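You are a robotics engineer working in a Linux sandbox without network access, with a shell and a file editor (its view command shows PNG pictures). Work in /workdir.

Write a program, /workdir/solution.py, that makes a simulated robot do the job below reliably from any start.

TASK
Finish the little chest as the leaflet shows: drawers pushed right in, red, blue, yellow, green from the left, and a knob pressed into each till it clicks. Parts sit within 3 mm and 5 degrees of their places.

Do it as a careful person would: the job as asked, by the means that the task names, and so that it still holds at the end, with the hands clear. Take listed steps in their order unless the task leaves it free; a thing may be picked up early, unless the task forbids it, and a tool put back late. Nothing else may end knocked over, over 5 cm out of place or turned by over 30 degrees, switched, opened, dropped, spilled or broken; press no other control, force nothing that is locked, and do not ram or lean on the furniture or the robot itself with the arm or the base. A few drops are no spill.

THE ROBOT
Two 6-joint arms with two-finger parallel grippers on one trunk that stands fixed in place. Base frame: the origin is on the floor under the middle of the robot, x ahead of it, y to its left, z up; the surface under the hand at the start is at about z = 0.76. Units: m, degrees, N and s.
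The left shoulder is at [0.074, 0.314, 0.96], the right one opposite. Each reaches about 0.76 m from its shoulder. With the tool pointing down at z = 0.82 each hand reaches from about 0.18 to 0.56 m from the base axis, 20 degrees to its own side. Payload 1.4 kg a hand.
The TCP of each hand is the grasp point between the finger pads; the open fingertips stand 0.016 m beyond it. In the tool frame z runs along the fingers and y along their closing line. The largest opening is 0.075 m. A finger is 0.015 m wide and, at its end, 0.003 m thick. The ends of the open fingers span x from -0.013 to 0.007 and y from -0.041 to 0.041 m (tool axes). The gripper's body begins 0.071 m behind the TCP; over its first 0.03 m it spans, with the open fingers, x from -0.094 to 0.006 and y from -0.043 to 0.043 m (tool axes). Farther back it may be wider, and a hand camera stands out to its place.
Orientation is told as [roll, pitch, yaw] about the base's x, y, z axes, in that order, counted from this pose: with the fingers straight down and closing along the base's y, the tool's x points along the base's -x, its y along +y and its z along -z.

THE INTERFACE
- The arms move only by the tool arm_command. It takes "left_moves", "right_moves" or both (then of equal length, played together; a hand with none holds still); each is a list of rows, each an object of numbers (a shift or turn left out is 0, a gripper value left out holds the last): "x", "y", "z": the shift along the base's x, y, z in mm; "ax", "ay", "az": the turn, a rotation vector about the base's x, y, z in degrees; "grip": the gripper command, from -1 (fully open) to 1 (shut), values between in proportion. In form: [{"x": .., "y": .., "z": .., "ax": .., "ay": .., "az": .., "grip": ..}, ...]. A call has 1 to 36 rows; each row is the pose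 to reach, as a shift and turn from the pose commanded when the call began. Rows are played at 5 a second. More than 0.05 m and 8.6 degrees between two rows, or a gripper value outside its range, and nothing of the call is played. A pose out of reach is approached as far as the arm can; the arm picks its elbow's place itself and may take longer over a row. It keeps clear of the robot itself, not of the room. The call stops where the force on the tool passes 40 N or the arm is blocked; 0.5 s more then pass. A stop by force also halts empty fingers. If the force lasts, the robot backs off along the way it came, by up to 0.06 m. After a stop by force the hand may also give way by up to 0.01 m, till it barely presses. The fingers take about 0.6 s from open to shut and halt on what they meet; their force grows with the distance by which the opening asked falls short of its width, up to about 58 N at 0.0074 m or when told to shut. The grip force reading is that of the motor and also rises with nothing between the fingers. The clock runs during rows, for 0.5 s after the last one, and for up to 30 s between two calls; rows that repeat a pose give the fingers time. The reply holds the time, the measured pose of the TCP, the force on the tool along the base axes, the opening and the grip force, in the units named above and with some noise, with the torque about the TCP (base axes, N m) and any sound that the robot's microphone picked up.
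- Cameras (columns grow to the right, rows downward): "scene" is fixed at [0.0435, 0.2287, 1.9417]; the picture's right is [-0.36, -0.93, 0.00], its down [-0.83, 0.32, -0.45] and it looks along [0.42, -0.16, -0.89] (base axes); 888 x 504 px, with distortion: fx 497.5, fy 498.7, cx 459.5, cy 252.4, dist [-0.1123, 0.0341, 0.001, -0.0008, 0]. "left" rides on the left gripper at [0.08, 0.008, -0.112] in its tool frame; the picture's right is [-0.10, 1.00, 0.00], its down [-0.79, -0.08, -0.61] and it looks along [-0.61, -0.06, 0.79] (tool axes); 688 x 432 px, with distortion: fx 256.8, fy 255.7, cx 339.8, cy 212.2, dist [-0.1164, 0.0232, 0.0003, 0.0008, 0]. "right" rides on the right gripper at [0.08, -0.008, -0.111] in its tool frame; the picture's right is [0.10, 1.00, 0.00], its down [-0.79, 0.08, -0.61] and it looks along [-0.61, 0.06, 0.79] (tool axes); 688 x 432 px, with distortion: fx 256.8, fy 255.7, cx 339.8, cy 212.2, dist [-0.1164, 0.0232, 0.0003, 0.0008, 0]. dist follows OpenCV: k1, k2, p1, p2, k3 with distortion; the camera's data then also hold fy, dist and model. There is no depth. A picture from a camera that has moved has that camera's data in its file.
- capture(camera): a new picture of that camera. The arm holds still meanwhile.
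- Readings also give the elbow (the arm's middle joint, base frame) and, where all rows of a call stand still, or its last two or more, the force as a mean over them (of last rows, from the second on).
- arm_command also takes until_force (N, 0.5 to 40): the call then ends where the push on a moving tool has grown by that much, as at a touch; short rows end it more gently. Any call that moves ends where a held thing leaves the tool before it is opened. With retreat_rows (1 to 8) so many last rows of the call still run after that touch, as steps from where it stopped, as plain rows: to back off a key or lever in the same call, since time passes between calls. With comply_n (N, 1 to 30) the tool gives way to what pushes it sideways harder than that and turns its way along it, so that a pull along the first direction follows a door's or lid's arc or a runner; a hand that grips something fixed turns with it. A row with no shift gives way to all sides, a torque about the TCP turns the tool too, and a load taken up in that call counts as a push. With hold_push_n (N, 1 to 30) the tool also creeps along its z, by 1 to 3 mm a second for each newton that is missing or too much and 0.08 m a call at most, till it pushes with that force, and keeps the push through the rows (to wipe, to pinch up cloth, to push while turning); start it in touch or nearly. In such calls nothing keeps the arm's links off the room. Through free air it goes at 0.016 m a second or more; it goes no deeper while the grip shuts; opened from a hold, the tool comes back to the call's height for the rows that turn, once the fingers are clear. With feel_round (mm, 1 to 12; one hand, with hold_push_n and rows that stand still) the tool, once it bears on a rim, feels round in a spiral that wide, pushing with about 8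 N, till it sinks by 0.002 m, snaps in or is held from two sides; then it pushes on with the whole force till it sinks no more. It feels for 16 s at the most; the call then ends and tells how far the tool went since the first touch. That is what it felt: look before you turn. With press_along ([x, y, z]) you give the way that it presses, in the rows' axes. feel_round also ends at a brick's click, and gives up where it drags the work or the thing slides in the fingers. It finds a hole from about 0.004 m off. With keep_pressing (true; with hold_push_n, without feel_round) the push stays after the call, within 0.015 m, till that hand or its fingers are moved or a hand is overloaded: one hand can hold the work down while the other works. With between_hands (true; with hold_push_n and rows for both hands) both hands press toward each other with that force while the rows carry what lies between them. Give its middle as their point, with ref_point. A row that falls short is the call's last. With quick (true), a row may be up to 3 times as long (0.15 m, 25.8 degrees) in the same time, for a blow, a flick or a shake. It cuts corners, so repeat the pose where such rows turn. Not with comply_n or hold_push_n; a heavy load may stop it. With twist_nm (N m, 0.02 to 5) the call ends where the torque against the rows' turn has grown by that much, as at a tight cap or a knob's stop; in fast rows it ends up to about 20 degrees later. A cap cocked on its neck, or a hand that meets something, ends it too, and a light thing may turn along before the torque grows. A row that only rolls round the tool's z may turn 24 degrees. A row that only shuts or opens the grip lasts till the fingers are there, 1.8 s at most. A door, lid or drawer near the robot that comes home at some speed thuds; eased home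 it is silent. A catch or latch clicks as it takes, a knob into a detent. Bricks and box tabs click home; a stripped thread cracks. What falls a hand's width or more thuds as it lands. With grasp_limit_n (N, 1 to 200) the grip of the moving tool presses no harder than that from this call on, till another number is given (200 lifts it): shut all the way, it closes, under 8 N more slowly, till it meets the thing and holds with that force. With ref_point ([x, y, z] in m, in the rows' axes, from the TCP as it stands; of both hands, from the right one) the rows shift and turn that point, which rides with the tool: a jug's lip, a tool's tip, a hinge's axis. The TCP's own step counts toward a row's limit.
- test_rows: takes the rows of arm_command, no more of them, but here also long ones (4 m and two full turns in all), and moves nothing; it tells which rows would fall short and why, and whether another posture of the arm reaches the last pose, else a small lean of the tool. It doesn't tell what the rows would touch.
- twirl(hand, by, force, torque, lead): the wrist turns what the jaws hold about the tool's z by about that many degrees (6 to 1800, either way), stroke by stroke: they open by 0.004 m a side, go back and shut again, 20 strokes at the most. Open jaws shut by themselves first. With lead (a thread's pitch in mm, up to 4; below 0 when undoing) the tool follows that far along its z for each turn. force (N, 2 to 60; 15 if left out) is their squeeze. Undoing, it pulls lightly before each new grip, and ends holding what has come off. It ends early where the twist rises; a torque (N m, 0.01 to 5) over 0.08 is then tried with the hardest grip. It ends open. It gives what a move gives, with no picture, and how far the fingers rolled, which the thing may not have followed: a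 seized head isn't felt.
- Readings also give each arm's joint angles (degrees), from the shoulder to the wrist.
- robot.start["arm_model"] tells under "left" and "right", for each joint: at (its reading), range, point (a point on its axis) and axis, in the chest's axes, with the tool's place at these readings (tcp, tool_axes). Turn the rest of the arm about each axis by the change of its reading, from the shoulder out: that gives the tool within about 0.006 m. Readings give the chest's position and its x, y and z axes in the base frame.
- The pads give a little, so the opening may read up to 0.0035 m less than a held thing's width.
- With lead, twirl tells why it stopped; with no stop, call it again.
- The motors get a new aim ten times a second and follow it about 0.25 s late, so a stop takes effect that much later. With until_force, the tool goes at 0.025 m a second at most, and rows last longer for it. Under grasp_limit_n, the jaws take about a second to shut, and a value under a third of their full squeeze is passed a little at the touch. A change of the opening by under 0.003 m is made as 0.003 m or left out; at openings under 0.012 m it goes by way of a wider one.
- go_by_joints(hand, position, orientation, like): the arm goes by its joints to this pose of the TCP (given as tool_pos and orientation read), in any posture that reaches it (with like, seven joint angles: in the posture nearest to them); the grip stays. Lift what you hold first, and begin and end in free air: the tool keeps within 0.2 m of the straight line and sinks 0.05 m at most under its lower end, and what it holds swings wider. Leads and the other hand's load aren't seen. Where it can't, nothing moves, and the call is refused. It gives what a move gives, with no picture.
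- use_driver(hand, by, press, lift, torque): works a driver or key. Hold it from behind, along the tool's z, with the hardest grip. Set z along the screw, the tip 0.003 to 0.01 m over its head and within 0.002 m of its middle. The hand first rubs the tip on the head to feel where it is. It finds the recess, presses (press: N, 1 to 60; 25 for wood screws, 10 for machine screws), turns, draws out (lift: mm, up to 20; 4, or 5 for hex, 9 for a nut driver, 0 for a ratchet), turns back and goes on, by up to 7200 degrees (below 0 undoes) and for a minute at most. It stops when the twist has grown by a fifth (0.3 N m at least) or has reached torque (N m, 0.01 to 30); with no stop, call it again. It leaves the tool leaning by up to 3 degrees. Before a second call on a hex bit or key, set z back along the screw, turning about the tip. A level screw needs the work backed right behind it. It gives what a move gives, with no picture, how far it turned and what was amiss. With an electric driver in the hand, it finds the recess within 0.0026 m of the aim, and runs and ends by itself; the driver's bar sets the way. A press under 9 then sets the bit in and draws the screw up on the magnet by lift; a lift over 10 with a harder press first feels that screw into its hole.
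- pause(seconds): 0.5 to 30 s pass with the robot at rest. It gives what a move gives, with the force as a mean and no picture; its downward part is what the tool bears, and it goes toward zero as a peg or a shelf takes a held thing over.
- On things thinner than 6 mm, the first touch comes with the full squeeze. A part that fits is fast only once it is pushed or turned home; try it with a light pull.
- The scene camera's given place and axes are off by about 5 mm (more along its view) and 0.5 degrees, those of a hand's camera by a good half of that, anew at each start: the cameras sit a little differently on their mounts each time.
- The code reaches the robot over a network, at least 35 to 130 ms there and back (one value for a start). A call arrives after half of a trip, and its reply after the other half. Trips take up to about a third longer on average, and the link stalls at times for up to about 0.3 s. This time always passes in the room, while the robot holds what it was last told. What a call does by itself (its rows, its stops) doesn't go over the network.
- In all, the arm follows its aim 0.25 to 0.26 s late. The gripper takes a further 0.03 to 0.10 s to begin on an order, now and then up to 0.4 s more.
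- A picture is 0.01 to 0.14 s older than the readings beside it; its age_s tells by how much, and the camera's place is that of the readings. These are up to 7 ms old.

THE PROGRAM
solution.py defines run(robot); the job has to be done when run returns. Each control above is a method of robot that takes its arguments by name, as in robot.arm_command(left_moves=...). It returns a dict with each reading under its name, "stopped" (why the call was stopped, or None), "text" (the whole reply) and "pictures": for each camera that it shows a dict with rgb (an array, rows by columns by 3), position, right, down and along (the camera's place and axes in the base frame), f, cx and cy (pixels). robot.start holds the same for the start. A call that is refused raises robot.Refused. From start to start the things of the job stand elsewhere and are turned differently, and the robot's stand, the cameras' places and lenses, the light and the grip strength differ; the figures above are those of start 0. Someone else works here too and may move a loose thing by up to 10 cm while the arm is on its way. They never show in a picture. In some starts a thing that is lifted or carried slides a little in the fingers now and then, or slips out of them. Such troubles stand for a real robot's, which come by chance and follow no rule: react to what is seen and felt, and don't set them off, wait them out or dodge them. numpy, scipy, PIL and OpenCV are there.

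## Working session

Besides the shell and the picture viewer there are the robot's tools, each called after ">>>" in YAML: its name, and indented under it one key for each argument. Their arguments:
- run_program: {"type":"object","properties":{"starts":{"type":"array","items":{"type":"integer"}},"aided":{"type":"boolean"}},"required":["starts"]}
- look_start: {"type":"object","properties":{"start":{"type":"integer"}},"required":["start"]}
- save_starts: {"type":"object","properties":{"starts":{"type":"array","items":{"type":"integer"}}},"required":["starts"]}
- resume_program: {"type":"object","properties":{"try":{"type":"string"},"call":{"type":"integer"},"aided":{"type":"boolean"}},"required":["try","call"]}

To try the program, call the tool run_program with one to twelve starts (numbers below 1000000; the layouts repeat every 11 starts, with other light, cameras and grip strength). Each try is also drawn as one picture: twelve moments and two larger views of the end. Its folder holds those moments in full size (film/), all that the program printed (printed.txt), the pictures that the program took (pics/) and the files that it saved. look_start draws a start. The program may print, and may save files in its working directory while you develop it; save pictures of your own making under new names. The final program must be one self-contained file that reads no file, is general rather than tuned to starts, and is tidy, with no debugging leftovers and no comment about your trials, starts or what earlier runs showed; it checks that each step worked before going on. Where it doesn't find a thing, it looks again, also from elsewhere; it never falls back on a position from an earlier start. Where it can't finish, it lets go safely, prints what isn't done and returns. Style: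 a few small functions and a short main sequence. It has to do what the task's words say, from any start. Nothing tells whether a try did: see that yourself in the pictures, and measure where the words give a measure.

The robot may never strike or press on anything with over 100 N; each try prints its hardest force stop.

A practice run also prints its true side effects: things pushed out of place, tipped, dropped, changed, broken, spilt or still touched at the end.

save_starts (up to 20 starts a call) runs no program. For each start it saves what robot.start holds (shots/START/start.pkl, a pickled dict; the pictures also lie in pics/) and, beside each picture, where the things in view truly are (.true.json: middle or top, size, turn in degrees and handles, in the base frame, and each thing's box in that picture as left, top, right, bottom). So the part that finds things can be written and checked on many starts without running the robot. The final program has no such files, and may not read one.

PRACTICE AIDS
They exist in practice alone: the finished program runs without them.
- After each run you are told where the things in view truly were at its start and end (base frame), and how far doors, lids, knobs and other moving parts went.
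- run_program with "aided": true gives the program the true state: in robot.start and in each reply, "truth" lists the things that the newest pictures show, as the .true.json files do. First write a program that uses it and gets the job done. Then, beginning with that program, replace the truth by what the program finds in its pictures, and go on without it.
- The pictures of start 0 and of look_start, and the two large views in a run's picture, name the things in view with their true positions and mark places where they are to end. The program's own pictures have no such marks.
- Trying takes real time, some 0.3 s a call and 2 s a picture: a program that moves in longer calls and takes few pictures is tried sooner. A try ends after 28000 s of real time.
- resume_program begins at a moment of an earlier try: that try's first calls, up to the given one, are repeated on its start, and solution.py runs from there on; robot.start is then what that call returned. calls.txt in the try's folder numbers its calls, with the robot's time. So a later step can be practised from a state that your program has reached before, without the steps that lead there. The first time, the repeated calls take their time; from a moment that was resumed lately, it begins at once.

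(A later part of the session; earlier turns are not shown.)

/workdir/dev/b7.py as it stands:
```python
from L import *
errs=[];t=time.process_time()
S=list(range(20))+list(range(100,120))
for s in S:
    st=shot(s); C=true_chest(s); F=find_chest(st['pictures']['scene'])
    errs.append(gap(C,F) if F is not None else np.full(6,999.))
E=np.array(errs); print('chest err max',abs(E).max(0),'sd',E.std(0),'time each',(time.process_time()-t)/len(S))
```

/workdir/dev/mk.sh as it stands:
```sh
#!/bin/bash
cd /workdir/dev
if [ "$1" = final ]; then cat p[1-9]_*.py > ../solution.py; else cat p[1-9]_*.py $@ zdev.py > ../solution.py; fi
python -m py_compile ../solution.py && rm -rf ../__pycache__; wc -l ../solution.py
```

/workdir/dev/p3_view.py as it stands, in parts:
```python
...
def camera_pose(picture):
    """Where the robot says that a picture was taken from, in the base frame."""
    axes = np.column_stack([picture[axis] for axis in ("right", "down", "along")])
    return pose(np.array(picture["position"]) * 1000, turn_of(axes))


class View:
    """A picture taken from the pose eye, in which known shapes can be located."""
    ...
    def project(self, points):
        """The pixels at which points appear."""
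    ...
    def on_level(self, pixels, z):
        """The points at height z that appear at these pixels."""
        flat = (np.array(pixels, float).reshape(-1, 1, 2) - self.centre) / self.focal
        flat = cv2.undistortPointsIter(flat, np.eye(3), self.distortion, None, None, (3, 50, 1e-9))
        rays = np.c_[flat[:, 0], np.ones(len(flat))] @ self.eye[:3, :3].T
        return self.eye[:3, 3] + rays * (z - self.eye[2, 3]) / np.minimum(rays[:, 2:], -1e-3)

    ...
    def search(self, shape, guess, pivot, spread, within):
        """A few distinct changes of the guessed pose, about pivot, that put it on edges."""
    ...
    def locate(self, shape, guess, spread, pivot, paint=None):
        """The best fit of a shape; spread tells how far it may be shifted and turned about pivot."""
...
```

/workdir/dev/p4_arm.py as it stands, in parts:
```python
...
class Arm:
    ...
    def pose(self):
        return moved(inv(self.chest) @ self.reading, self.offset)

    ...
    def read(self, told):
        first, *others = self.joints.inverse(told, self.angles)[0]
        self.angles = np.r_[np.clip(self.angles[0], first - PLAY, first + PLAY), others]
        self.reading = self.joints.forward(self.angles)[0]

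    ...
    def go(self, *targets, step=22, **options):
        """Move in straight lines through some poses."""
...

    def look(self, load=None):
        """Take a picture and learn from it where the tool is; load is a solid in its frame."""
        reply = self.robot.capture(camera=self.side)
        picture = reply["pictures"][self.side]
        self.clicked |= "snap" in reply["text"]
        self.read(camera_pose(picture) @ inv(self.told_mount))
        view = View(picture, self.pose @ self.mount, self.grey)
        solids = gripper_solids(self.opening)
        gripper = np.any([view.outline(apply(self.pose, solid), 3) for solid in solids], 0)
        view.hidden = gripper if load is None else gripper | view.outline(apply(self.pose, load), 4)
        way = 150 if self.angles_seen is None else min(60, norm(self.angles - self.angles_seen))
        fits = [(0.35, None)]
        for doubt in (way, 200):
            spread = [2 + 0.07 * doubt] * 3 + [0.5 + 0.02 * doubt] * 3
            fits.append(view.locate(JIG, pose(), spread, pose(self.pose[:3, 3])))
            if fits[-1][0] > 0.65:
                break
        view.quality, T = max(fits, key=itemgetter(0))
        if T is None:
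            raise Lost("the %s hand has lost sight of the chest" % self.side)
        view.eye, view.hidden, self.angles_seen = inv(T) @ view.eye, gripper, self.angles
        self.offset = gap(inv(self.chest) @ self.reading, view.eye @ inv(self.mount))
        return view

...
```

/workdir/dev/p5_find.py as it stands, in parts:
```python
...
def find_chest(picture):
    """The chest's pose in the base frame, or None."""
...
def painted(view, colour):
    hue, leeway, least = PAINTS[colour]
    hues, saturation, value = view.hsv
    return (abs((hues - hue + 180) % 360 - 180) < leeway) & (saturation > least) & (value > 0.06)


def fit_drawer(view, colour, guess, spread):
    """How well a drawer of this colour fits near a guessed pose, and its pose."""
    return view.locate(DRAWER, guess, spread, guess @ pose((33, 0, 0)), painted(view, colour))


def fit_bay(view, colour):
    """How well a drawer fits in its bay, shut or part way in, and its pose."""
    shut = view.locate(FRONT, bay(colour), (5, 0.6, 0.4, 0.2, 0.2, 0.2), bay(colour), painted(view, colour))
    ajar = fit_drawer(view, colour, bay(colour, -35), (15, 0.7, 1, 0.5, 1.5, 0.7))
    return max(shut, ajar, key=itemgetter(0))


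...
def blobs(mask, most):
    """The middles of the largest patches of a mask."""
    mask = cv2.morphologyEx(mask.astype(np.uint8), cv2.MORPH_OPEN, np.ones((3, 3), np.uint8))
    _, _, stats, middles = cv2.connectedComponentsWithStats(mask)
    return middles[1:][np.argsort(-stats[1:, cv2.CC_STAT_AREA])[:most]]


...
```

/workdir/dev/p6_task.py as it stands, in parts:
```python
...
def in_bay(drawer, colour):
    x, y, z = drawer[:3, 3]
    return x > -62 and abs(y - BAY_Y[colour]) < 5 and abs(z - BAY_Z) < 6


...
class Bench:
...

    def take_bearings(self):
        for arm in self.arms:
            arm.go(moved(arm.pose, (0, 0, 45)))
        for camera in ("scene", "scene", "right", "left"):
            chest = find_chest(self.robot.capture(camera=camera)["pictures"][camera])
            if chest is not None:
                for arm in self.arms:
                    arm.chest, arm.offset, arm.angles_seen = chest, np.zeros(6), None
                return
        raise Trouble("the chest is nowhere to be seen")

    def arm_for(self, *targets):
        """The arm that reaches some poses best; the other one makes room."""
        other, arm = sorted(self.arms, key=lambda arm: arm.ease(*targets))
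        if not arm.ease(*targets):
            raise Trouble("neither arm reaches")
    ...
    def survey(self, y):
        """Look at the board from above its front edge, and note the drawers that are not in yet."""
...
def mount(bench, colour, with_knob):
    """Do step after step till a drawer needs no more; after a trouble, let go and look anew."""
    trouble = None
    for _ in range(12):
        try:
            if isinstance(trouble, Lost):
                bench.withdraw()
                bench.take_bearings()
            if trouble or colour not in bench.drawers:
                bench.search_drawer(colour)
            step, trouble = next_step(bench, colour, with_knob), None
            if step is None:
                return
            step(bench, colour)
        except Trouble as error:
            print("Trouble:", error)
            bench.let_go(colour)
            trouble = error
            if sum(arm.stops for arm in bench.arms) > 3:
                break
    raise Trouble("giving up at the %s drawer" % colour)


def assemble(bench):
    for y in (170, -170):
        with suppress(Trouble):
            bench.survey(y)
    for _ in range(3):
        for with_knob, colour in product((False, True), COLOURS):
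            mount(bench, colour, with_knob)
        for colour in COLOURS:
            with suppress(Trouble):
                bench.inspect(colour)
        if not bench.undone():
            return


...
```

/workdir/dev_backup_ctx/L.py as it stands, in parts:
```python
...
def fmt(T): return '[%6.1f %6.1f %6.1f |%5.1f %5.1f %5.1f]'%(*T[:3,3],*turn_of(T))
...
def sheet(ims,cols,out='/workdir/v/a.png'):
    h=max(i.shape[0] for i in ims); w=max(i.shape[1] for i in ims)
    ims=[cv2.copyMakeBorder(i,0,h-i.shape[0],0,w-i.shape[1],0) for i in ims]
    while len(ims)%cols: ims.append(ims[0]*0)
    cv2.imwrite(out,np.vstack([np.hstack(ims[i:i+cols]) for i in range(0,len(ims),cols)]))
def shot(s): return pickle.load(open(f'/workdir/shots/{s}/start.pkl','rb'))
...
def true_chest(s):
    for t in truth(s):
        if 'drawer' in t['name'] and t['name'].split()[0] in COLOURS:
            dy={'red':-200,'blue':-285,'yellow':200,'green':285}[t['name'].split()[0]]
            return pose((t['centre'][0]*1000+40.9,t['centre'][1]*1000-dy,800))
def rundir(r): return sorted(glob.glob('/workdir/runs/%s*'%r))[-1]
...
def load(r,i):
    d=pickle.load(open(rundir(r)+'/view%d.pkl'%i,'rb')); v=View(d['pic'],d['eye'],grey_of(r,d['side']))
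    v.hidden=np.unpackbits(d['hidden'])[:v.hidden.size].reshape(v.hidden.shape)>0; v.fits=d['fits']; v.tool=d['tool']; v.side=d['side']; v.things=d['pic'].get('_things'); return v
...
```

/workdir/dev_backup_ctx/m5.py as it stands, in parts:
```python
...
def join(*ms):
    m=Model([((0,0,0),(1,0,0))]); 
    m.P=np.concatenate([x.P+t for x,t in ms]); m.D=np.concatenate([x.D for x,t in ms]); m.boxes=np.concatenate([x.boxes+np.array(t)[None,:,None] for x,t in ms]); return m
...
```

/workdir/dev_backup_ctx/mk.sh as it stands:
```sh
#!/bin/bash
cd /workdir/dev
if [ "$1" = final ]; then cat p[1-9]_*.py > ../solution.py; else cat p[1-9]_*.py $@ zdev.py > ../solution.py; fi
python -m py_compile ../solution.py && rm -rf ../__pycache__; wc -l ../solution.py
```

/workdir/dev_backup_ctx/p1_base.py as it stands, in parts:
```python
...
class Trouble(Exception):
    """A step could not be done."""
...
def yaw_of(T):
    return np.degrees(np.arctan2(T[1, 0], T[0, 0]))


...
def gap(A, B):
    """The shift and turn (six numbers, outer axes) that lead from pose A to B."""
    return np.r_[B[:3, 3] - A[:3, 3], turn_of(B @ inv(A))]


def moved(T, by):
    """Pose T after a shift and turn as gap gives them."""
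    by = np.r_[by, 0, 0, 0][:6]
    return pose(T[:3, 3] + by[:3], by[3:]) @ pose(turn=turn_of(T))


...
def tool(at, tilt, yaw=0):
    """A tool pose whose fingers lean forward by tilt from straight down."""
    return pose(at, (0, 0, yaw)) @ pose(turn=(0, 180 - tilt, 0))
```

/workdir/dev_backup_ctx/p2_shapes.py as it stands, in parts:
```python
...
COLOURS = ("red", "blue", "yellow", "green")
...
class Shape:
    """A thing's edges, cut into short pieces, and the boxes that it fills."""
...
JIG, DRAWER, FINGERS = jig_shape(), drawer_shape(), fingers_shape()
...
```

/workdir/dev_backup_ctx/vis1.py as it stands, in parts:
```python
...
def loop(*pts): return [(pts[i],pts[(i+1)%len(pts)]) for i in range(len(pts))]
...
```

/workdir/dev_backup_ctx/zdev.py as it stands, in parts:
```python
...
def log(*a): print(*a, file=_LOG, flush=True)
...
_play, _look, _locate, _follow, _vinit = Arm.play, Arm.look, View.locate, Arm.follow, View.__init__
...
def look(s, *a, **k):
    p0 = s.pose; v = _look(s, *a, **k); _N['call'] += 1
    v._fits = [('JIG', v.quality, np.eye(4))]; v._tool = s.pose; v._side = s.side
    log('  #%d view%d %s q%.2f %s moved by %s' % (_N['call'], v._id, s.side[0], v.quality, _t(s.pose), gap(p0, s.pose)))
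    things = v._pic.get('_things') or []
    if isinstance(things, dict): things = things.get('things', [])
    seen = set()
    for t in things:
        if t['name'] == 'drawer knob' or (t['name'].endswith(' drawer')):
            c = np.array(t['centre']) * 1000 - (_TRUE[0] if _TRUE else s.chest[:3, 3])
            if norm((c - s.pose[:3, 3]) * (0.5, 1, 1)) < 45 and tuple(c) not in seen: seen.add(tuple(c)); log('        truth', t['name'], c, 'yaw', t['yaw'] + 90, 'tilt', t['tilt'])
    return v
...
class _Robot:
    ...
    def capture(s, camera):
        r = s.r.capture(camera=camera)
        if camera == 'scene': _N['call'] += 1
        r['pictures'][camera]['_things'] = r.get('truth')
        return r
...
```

View /workdir/v/a.png

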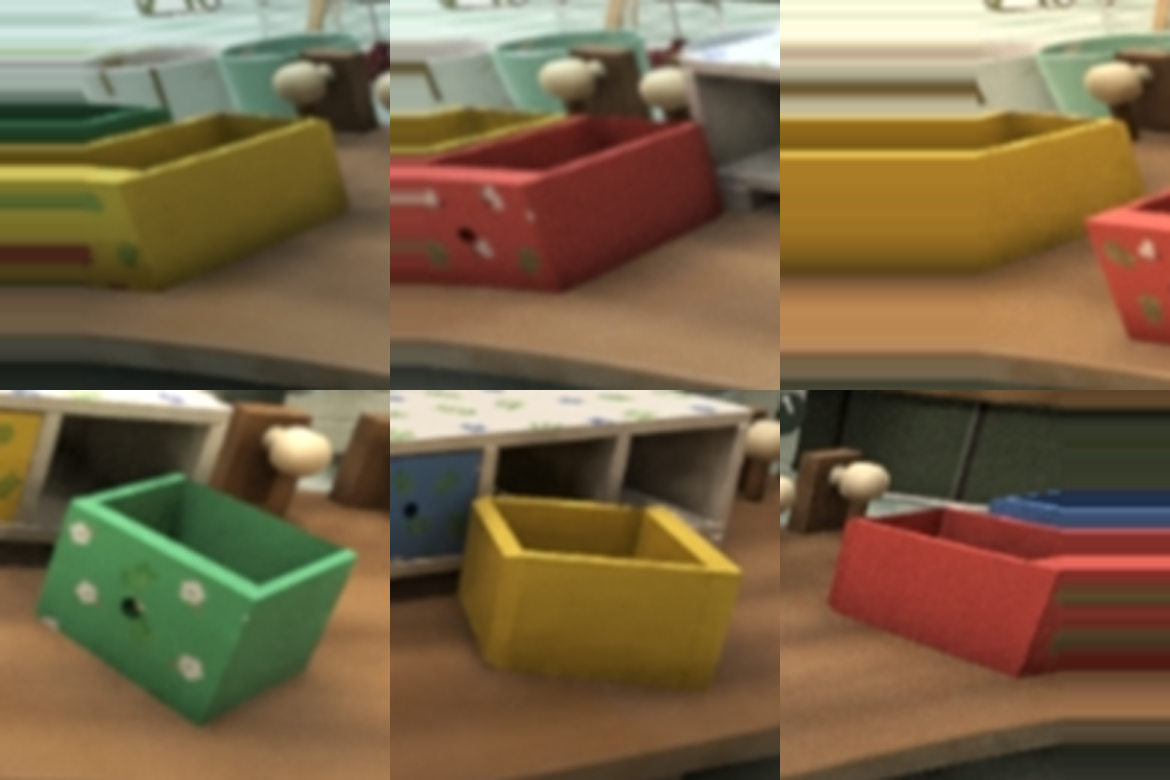

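```bash
cd /workdir/dev; cat > b6.py <<'EOF'
from L import *
import re
hole = [(0, 3.35 * np.cos(a), 3.35 * np.sin(a)) for a in np.arange(12) * np.pi / 6]
HOLE=Shape(loop(*hole))
def fd(view, colour, yaws):
    fits = [(0.4, None), fit_bay(view, colour)]
    for middle in blobs(painted(view, colour) & ~view.hidden, 3):
        x, y, _ = view.on_level(middle, 25)[0]
        if -150 < x < (110 if abs(y) > 135 else -10) and abs(y) < 380:
            for yaw in yaws:
                guess = pose((x, y, 21), (0, 0, yaw)) @ pose((-33, 0, 0))
                fits.append(fit_drawer(view, colour, guess, (10, 10, 1, 0.5, 0.5, 12)))
    return fits
n=0
for r in sys.argv[1:]:
    ids=[];cur=None
    for l in open(rundir(r)+'/log.txt'):
        m=re.search(r'view(\d+) ',l)
        if m: cur=int(m.group(1))
        if '= find_drawer' in l and cur not in ids: ids.append(cur)
    for i in ids:
        v=load(r,i)
        for c in COLOURS:
            F=fd(v,c,(0,40,-40,75,-75))
            old=F[:2]+[f for k,f in enumerate(F[2:]) if k%5<3]
            a=max(old,key=itemgetter(0)); b=max(F,key=itemgetter(0))
            if b[1] is None or abs(a[1][1,3]-v.tool[1,3])>220 or in_bay(a[1],c): continue
            n+=1
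            rivals=[f[0] for f in F[1:] if abs(yaw_of(f[1])-yaw_of(a[1]))>25]
            oldriv=[f[0] for f in old[1:] if abs(yaw_of(f[1])-yaw_of(a[1]))>25]
            if norm(gap(a[1],b[1]))>5 or (rivals and max(rivals)>a[0]-0.15) or abs(yaw_of(a[1]))>10:
                print(r,i,c,'dy',round(a[1][1,3]-v.tool[1,3]),'old',round(a[0],2),fmt(a[1]),'rival',round(max(rivals or [0]),2),'among old',round(max(oldriv or [0]),2),flush=True)
print(n)
EOF
export OMP_NUM_THREADS=1 OPENBLAS_NUM_THREADS=1; cat b7.out; pgrep -fa b7.py;  timeout 550 python b6.py 023_start13 028_start20 028_start21 028_start22 028_start23 028_start24 028_start25 028_start26 028_start27 029_start13 029_start20 029_start27; cat b7.out
```

```text
7530 timeout 550 python b7.py
028_start20 21 blue dy -57 old 0.75 [ -24.4 -307.8   21.1 |  0.0   0.0  41.8] rival 0.35 among old 0.35
029_start13 20 blue dy 76 old 0.78 [ -55.8 -174.5   21.4 |  0.0   0.1  37.4] rival 0.43 among old 0.43
029_start13 24 blue dy -19 old 0.78 [ -55.2 -175.3   20.6 | -0.1   0.1  37.2] rival 0.36 among old 0.36
029_start13 41 yellow dy -45 old 0.72 [ -51.4  -43.1   21.5 | -0.2   0.0  62.7] rival 0.29 among old 0.29
029_start20 9 red dy 108 old 0.69 [ -51.5  112.8   20.5 |  0.1   0.0 -61.7] rival 0.35 among old 0.28
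029_start27 31 yellow dy -173 old 0.69 [ -60.2 -170.9   21.9 | -0.1  -0.1  34.5] rival 0.33 among old 0.32
029_start27 46 green dy -170 old 0.8 [ -50.0  -69.6   21.3 | -0.1   0.2 -64.6] rival 0.73 among old 0.45
78
chest err max [20.2 85.  12.   0.   0.   0.6] sd [ 8.8 14.9  5.3  0.   0.   0.3] time each 13.061606481775001
```

```bash
cd /workdir/dev; cat > b7.py <<'EOF'
from L import *
S=(list(range(20))+list(range(100,120)))[int(sys.argv[1])::2]
G=[(x,y) for x in range(370, 611, 80) for y in range(-240, 241, 80)]
for s in S:
    pic=shot(s)['pictures']['scene']; C=true_chest(s); view=View(pic,camera_pose(pic))
    F=[view.locate(JIG,pose((x,y,800)),(25, 25, 4, 0.5, 0.5, 5),pose((x,y,800))) for x,y in G]
    q,T=max(F,key=itemgetter(0))
    riv=max([(f[0],tuple(gap(T,f[1])[:2].round())) for f in F if norm(gap(T,f[1])[:2])>30])
    print(s,C[:2,3],'q %.2f'%q,gap(C,T)[:3],'rival %.2f'%riv[0],np.array(riv[1]),'hits',sum(norm(gap(T,f[1])[:2])<15 for f in F),flush=True)
EOF
export OMP_NUM_THREADS=1 OPENBLAS_NUM_THREADS=1; timeout 550 python b7.py 0 > b7a.out & timeout 550 python b7.py 1 > b7b.out; wait; sort -n b7a.out b7b.out
```

```text
0 [458.9  80. ] q 0.80 [-14.   -2.7  -3.4] rival 0.52 [ -1. -62.] hits 6
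1 [508.9 -20. ] q 0.69 [ 9.7 -2.   1.7] rival 0.52 [ 1. 63.] hits 6
2 [458.9  80. ] q 0.78 [  5.  -11.2  -2.8] rival 0.50 [  0. -67.] hits 7
3 [458.9 -70. ] q 0.59 [ 5.4 -5.   0.9] rival 0.42 [   4. -152.] hits 6
4 [ 458.9 -120. ] q 0.63 [ -3.6  -6.4 -12. ] rival 0.45 [ -3. -60.] hits 6
5 [ 508.9 -120. ] q 0.76 [9.1 7.7 0.1] rival 0.52 [-1. 70.] hits 5
6 [508.9 -20. ] q 0.72 [-7.6 -6.  -4.8] rival 0.54 [-1. 62.] hits 4
7 [458.9 -20. ] q 0.75 [ 8.8 -0.   4.8] rival 0.61 [ 0. 67.] hits 6
8 [458.9  30. ] q 0.71 [-9.9 -1.4  3.4] rival 0.56 [ -0. -32.] hits 3
9 [458.9 -20. ] q 0.74 [13.2 -1.5  4.6] rival 0.58 [-1. 66.] hits 6
10 [458.9 -20. ] q 0.74 [0.4 2.5 3.9] rival 0.54 [ -0. -61.] hits 7
11 [458.9  80. ] q 0.80 [-2.5  0.6  1.3] rival 0.54 [  1. -60.] hits 7
12 [508.9 -20. ] q 0.68 [ 8.8 -2.9  1.7] rival 0.56 [-1. 66.] hits 4
13 [458.9  80. ] q 0.73 [11.1 -3.9 -3.1] rival 0.51 [-1. 55.] hits 5
14 [458.9 -70. ] q 0.69 [13.5  3.5 -3.7] rival 0.52 [-3. 63.] hits 6
15 [ 458.9 -120. ] q 0.64 [-17.9  -1.3   4. ] rival 0.46 [-0. 77.] hits 6
16 [ 508.9 -120. ] q 0.78 [-5.5  9.9  1.7] rival 0.52 [ 2. 64.] hits 4
17 [508.9 -20. ] q 0.66 [3.3 0.  4. ] rival 0.51 [ 0. 68.] hits 5
18 [458.9 -20. ] q 0.73 [3.7 9.  6. ] rival 0.58 [ 0. 61.] hits 4
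19 [458.9  30. ] q 0.74 [ 2.9 11.8  3.1] rival 0.57 [ 2. 65.] hits 6
100 [508.9 -20. ] q 0.67 [ -5.  -10.3   3.9] rival 0.55 [ 1. 64.] hits 4
101 [458.9  80. ] q 0.79 [-7.7  0.8  3.4] rival 0.60 [ 0. 63.] hits 5
102 [458.9 -70. ] q 0.70 [ 10.6   4.4 -11.4] rival 0.40 [-5. 59.] hits 6
103 [ 458.9 -120. ] q 0.46 [ 14.1 -85.   -1.1] rival 0.46 [-6. 91.] hits 1
104 [ 508.9 -120. ] q 0.70 [-13.9   0.3  -8.4] rival 0.54 [-4. 65.] hits 4
105 [508.9 -20. ] q 0.74 [-4.4  1.8 -2.1] rival 0.55 [ 0. 62.] hits 4
106 [458.9 -20. ] q 0.71 [-0.3 -6.8  1.5] rival 0.53 [-1. 57.] hits 6
107 [458.9  30. ] q 0.76 [ -1.3 -12.3   1.9] rival 0.53 [ -1. -61.] hits 7
108 [458.9 -20. ] q 0.65 [-0.4 -1.1 10. ] rival 0.49 [-0. 96.] hits 6
109 [458.9 -20. ] q 0.56 [-20.2  15.2   1.5] rival 0.52 [ 16. -35.] hits 2
110 [458.9  80. ] q 0.78 [-10.9   6.2   8.5] rival 0.52 [  2. -55.] hits 7
111 [508.9 -20. ] q 0.64 [ 7.6 -0.6 -6.9] rival 0.48 [ -3. 100.] hits 6
112 [458.9  80. ] q 0.76 [ 8.5 -5.8 -0.5] rival 0.57 [ -1. -62.] hits 5
113 [458.9 -70. ] q 0.75 [3.6 3.4 4.2] rival 0.52 [ -1. -61.] hits 6
114 [ 458.9 -120. ] q 0.64 [ 6.1 11.5  3.2] rival 0.43 [  3. -62.] hits 7
115 [ 508.9 -120. ] q 0.73 [ 0.9  5.5 -1.1] rival 0.52 [ -1. -62.] hits 4
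116 [508.9 -20. ] q 0.70 [-1.3 -5.1 -9.6] rival 0.52 [-1. 32.] hits 4
117 [458.9 -20. ] q 0.68 [ 4.9  7.1 10.8] rival 0.51 [ -0. -61.] hits 7
118 [458.9  30. ] q 0.72 [-8.5 -0.2  6.8] rival 0.55 [  0. -32.] hits 4
119 [458.9 -20. ] q 0.72 [-9.4 12.3 -5.9] rival 0.49 [ -0. -68.] hits 7
```

```bash
cd /workdir/dev; cat > t7.py <<'EOF'
from L import *
ims=[]
for s in (103,109,3,4):
    pic=shot(s)['pictures']['scene']; v=View(pic,camera_pose(pic)); C=true_chest(s)
    u,w=v.project(C[:3,3])
    im=cv2.getRectSubPix(v.rgb,(330,220),(float(u),float(w)))[...,::-1]
    ims.append(cv2.resize(im,None,fx=2,fy=2,interpolation=cv2.INTER_CUBIC))
sheet(ims,2)
EOF
python t7.py
```

```text
(no output)
```

View /workdir/v/a.png

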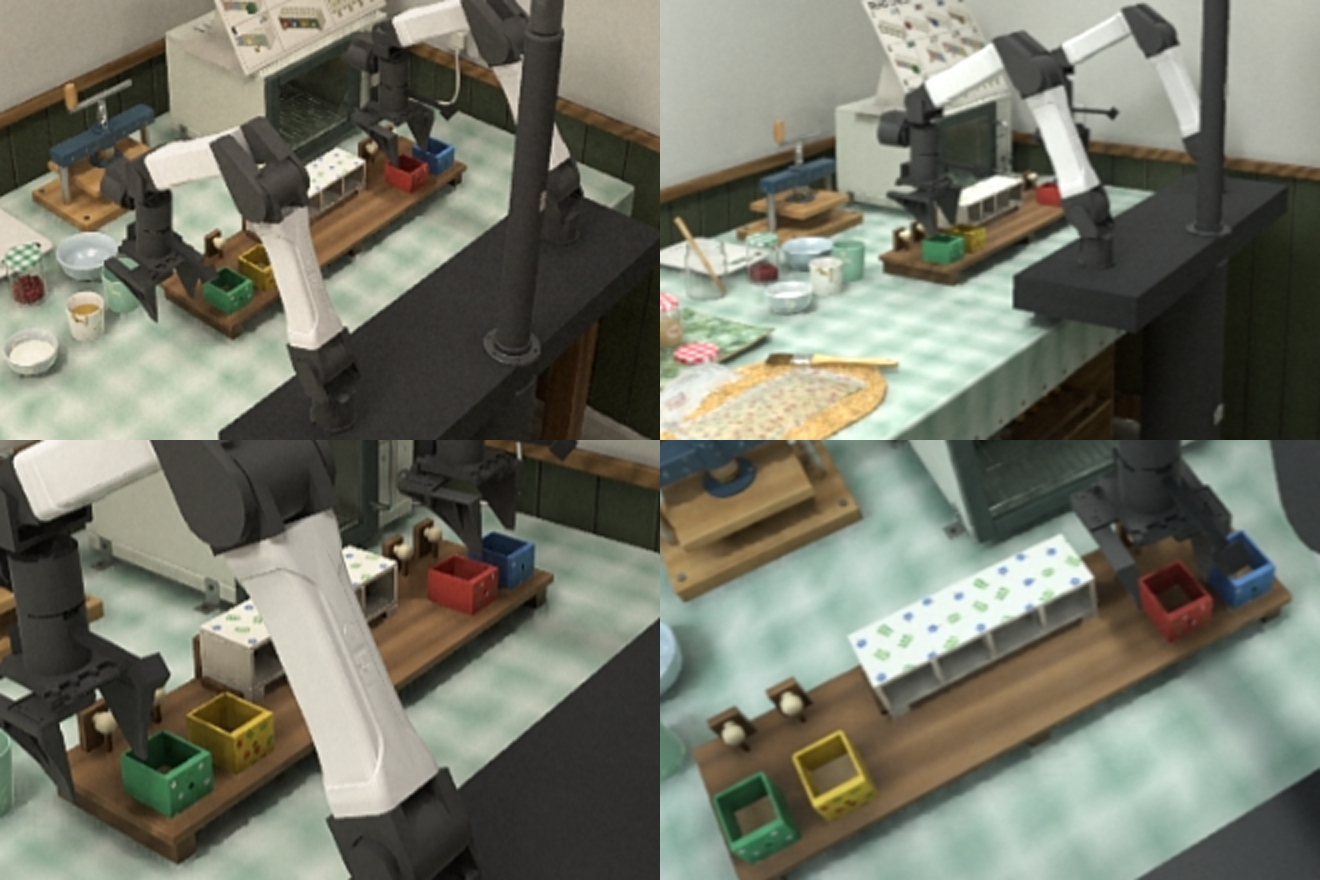

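```bash
cd /workdir/dev; python - <<'EOF'
def sub(f, a, b):
    s = open(f).read()
    assert s.count(a) == 1, (f, a, s.count(a))
    open(f, 'w').write(s.replace(a, b))
sub('p4_arm.py', '''        way = 150 if self.angles_seen is None else min(60, norm(self.angles - self.angles_seen))
        fits = [(0.35, None)]
        for doubt in (way, 200):
            spread = [2 + 0.07 * doubt] * 3 + [0.5 + 0.02 * doubt] * 3
            fits.append(view.locate(JIG, pose(), spread, pose(self.pose[:3, 3])))
            if fits[-1][0] > 0.65:
                break
        view.quality, T = max(fits, key=itemgetter(0))
        if T is None:
            raise Lost''', '''        quality, T = self.sight(view)
        if quality < 0.35:
            raise Lost''')
sub('p4_arm.py', '''    def look(self, load=None):
''', '''    def sight(self, view):
        """The best fit of the chest; the farther the arm went since it saw it, the wider the search."""
        def fit(doubt, y=0):
            spread = [2 + 0.07 * doubt] * 3 + [0.5 + 0.02 * doubt] * 3
            return view.locate(JIG, pose((0, y, 0)), spread, pose(self.pose[:3, 3]))

        if self.angles_seen is None:
            return max((fit(150, y) for y in range(-150, 151, 30)), key=itemgetter(0))
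        near = fit(min(60, norm(self.angles - self.angles_seen)))
        return near if near[0] > 0.65 else max(near, fit(200), key=itemgetter(0))

    def look(self, load=None):
''')
sub('p6_task.py', '''    def take_bearings(self):
        for arm in self.arms:
            arm.go(moved(arm.pose, (0, 0, 45)))
        for camera in ("scene", "scene", "right", "left"):
            chest = find_chest(self.robot.capture(camera=camera)["pictures"][camera])
            if chest is not None:
                for arm in self.arms:
                    arm.chest, arm.offset, arm.angles_seen = chest, np.zeros(6), None
                return
        raise Trouble("the chest is nowhere to be seen")
''', '''    def take_bearings(self):
        """Find the chest from afar, then let each hand have a look at it and at the drawers."""
        for arm in self.arms:
            arm.go(moved(arm.pose, (0, 0, 45)))
        for camera in ("scene", "right", "left"):
            chest = find_chest(self.robot.capture(camera=camera)["pictures"][camera])
            if chest is not None:
                for arm in self.arms:
                    arm.chest, arm.offset, arm.angles_seen = chest, np.zeros(6), None
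                with suppress(Lost):
                    self.survey(170)
                    self.survey(-170)
                    return
        raise Trouble("the chest is nowhere to be seen")
''')
sub('p6_task.py', '''    for y in (170, -170):
        with suppress(Trouble):
            bench.survey(y)
    for _ in range(3):''', '''    bench.take_bearings()
    for _ in range(3):''')
sub('p6_task.py', '''        bench.take_bearings()
        assemble(bench)''', '''        assemble(bench)''')
sub('zdev.py', '''    p0 = s.pose; v = _look(s, *a, **k); _N['call'] += 1
''', '''    p0 = s.pose; v = _look(s, *a, **k); _N['call'] += 1; v.quality = max(f[1] for f in v._fits)
''')
EOF
grep -n "quality" p6_task.py p5_find.py | grep "view.quality"; cat > b8.py <<'EOF'
from L import *
import re
rng=np.random.default_rng(1)
for r in sys.argv[1:]:
    ids=[int(m) for m in re.findall(r'view(\d+) ',open(rundir(r)+'/log.txt').read())][:2]
    for i in ids:
        v=load(r,i); eye=v.eye.copy(); out=[]
        for dy in (0,-85,61,125):
            E=pose(v.tool[:3,3])@pose(rng.normal(size=3)*10+(0,dy,0),rng.normal(size=3)*2.5)@inv(pose(v.tool[:3,3]))
            v.eye=E@eye; P=E@v.tool
            F=[v.locate(JIG,pose((0,y,0)),[12.5]*3+[3.5]*3,pose(P[:3,3])) for y in range(-150,151,30)]
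            q,T=max(F,key=itemgetter(0)); err=norm(gap(inv(T)@v.eye,eye)[:3])
            riv=max([0]+[f[0] for f in F if norm(gap(inv(f[1])@v.eye,eye)[:3])>15])
            out.append('%.2f/%.2f e%.0f'%(q,riv,err))
        print(r,i,v.side,' | '.join(out),flush=True)
EOF
export OMP_NUM_THREADS=1 OPENBLAS_NUM_THREADS=1; timeout 550 python b8.py 023_start13 028_start20 028_start21 028_start22 028_start23 > a.out & timeout 550 python b8.py 028_start24 028_start25 028_start26 028_start27 > b.out; wait; cat a.out b.out
```

```text
023_start13 3 left 0.80/0.61 e0 | 0.80/0.62 e0 | 0.81/0.62 e0 | 0.80/0.62 e0
023_start13 4 right 0.72/0.58 e0 | 0.72/0.57 e0 | 0.73/0.59 e0 | 0.74/0.50 e0
028_start20 3 left 0.85/0.67 e0 | 0.85/0.67 e0 | 0.85/0.67 e0 | 0.84/0.66 e0
028_start20 4 right 0.76/0.61 e0 | 0.76/0.61 e0 | 0.76/0.62 e0 | 0.75/0.54 e0
028_start21 3 left 0.76/0.62 e0 | 0.75/0.62 e0 | 0.76/0.62 e0 | 0.76/0.62 e0
028_start21 4 right 0.74/0.59 e0 | 0.77/0.63 e0 | 0.78/0.63 e0 | 0.77/0.61 e0
028_start22 3 left 0.72/0.59 e0 | 0.72/0.58 e0 | 0.71/0.58 e0 | 0.72/0.59 e2
028_start22 4 right 0.78/0.61 e0 | 0.76/0.59 e0 | 0.76/0.58 e0 | 0.77/0.48 e0
028_start23 3 left 0.87/0.64 e0 | 0.86/0.63 e0 | 0.86/0.64 e0 | 0.87/0.65 e0
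028_start23 4 right 0.84/0.67 e0 | 0.83/0.66 e0 | 0.83/0.66 e0 | 0.83/0.58 e0
028_start24 3 left 0.85/0.66 e0 | 0.86/0.66 e0 | 0.86/0.66 e0 | 0.85/0.65 e0
028_start24 4 right 0.85/0.68 e0 | 0.83/0.68 e0 | 0.86/0.69 e0 | 0.87/0.68 e0
028_start25 3 left 0.81/0.61 e0 | 0.81/0.61 e0 | 0.81/0.61 e0 | 0.80/0.60 e0
028_start25 4 right 0.78/0.61 e0 | 0.78/0.62 e0 | 0.79/0.62 e0 | 0.78/0.49 e0
028_start26 3 left 0.88/0.66 e0 | 0.87/0.66 e0 | 0.87/0.67 e0 | 0.88/0.66 e0
028_start26 4 right 0.82/0.63 e0 | 0.86/0.66 e0 | 0.86/0.67 e0 | 0.86/0.65 e0
028_start27 3 left 0.85/0.63 e0 | 0.84/0.64 e0 | 0.84/0.63 e0 | 0.84/0.64 e0
028_start27 4 right 0.76/0.63 e0 | 0.75/0.59 e0 | 0.74/0.61 e0 | 0.75/0.52 e0
```

```bash
cd /workdir/dev; sed -i 's/with suppress(Lost):/with suppress(Trouble):/' p6_task.py; cat > b7.py <<'EOF'
from L import *
S=[103,109,3,4,0,1,5,8][int(sys.argv[1])::2]
G=[(x,y) for x in range(370, 611, 80) for y in range(-240, 241, 80)]
for s in S:
  for cam in ('scene','right','left'):
    pic=shot(s)['pictures'][cam]; C=true_chest(s); view=View(pic,camera_pose(pic)); out=[]
    for sp in ((25, 25, 4, 0.5, 0.5, 5),(25,25,12,2,2,5)):
        F=[view.locate(JIG,pose((x,y,800)),sp,pose((x,y,800))) for x,y in G]
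        q,T=max(F,key=itemgetter(0)); out.append('q %.2f %s'%(q,gap(C,T)))
    print(s,cam,*out,flush=True)
EOF
export OMP_NUM_THREADS=1 OPENBLAS_NUM_THREADS=1; timeout 550 python b7.py 0 > b7a.out & timeout 550 python b7.py 1 > b7b.out; wait; sort -k2,2 b7a.out b7b.out
```

```text
0 left q 0.65 [ -83.4 -329.5    0.8    0.1   -0.    -0.7] q 0.68 [ 17.7  12.6 -23.1   2.1   1.6   3. ]
1 left q 0.35 [24.3  0.1  8.3 -0.1 -0.4  2.6] q 0.49 [19.8 -0.  20.3 -2.2 -3.3  1.4]
103 left q 0.45 [-13.6 -52.2  -6.9  -0.1   0.1  -0.4] q 0.47 [-11.7  13.   -8.9   0.8   0.7   0.2]
109 left q 0.60 [-7.8  1.4 -9.4  1.2  1.7 -0.5] q 0.72 [-8.2  1.5 -9.5  1.3  2.4 -0.4]
3 left q 0.38 [-5.4 20.5  5.3 -0.  -0.3 -1.1] q 0.48 [ 9.   8.1 -4.7  1.1 -3.   0.7]
4 left q 0.40 [-13.7   7.6  -7.2   0.4  -0.    0.4] q 0.45 [-13.1   8.6  -8.7   1.2   0.    0.7]
5 left q 0.61 [   9.4 -153.1    6.5   -0.1   -0.4    1. ] q 0.65 [   8.5 -154.2    7.9   -0.6   -0.9    0.7]
8 left q 0.76 [12.8  1.8 -1.1 -1.4 -0.3  2.3] q 0.79 [12.8  1.8 -1.1 -1.5 -0.4  2.2]
0 right q 0.61 [18.2 -3.   3.3  0.2 -0.6 -2.6] q 0.66 [18.9 -2.8  3.8  0.4 -1.6 -2.7]
1 right q 0.79 [ 9.2 -2.3  0.2  0.6 -0.  -1.3] q 0.80 [ 9.2 -2.3  0.2  0.6 -0.  -1.3]
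103 right q 0.50 [-16.3   4.6   9.9   0.3  -1.5   4.5] q 0.58 [-16.2   4.1  10.3   0.1  -1.9   4.5]
109 right q 0.74 [ 9.3 -3.   5.7 -0.2 -0.8 -1.8] q 0.77 [ 9.5 -3.   5.7 -0.2 -1.  -1.8]
3 right q 0.47 [14.  -2.7 10.6  0.7 -0.5 -4.1] q 0.61 [13.3 -3.  12.4  1.8 -1.9 -3.7]
4 right q 0.56 [-12.6  -0.4   2.9   0.1  -1.5   4.4] q 0.62 [-12.2  -0.2   2.9   0.   -1.8   4.4]
5 right q 0.72 [13.6 -8.4 -1.6 -0.3 -0.7 -1.3] q 0.74 [14.1 -7.9 -1.8 -0.3 -0.9 -1.3]
8 right q 0.55 [ 6.3 -5.  -1.6  0.6  2.2 -2. ] q 0.68 [ 5.6 -5.1 -1.5  0.6  3.1 -1.9]
0 scene q 0.80 [-14.   -2.7  -3.4  -0.3  -0.5  -0.2] q 0.83 [-13.2  -2.6  -3.3  -0.5  -1.8  -0.2]
1 scene q 0.69 [ 9.7 -2.   1.7 -0.1 -0.5 -0.3] q 0.72 [10.4 -2.4  5.5 -0.7 -2.6 -0.5]
103 scene q 0.46 [ 14.1 -85.   -1.1  -0.1  -0.2  -0.1] q 0.48 [-1.9 28.6 15.   0.4 -2.7  2.5]
109 scene q 0.56 [-20.2  15.2   1.5  -0.7  -0.2  -0.6] q 0.58 [-23.9  20.4   3.   -0.9  -1.8   0. ]
3 scene q 0.59 [ 5.4 -5.   0.9 -0.1 -0.6  0.2] q 0.60 [ 8.1 -7.6 -1.1 -0.2 -1.1  0.1]
4 scene q 0.63 [ -3.6  -6.4 -12.   -0.6  -0.3  -0.5] q 0.68 [ -2.   -6.3 -14.2  -0.5  -1.2  -0.5]
5 scene q 0.76 [ 9.1  7.7  0.1 -0.3 -0.5  0.2] q 0.80 [10.2  7.8  1.  -0.6 -2.5  0.1]
8 scene q 0.71 [-9.9 -1.4  3.4  0.7  0.1  0. ] q 0.71 [-9.9 -3.6  1.3 -0.7  0.4 -0. ]
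```

```bash
cd /workdir/dev; ./mk.sh
```

```text
1224 ../solution.py
```

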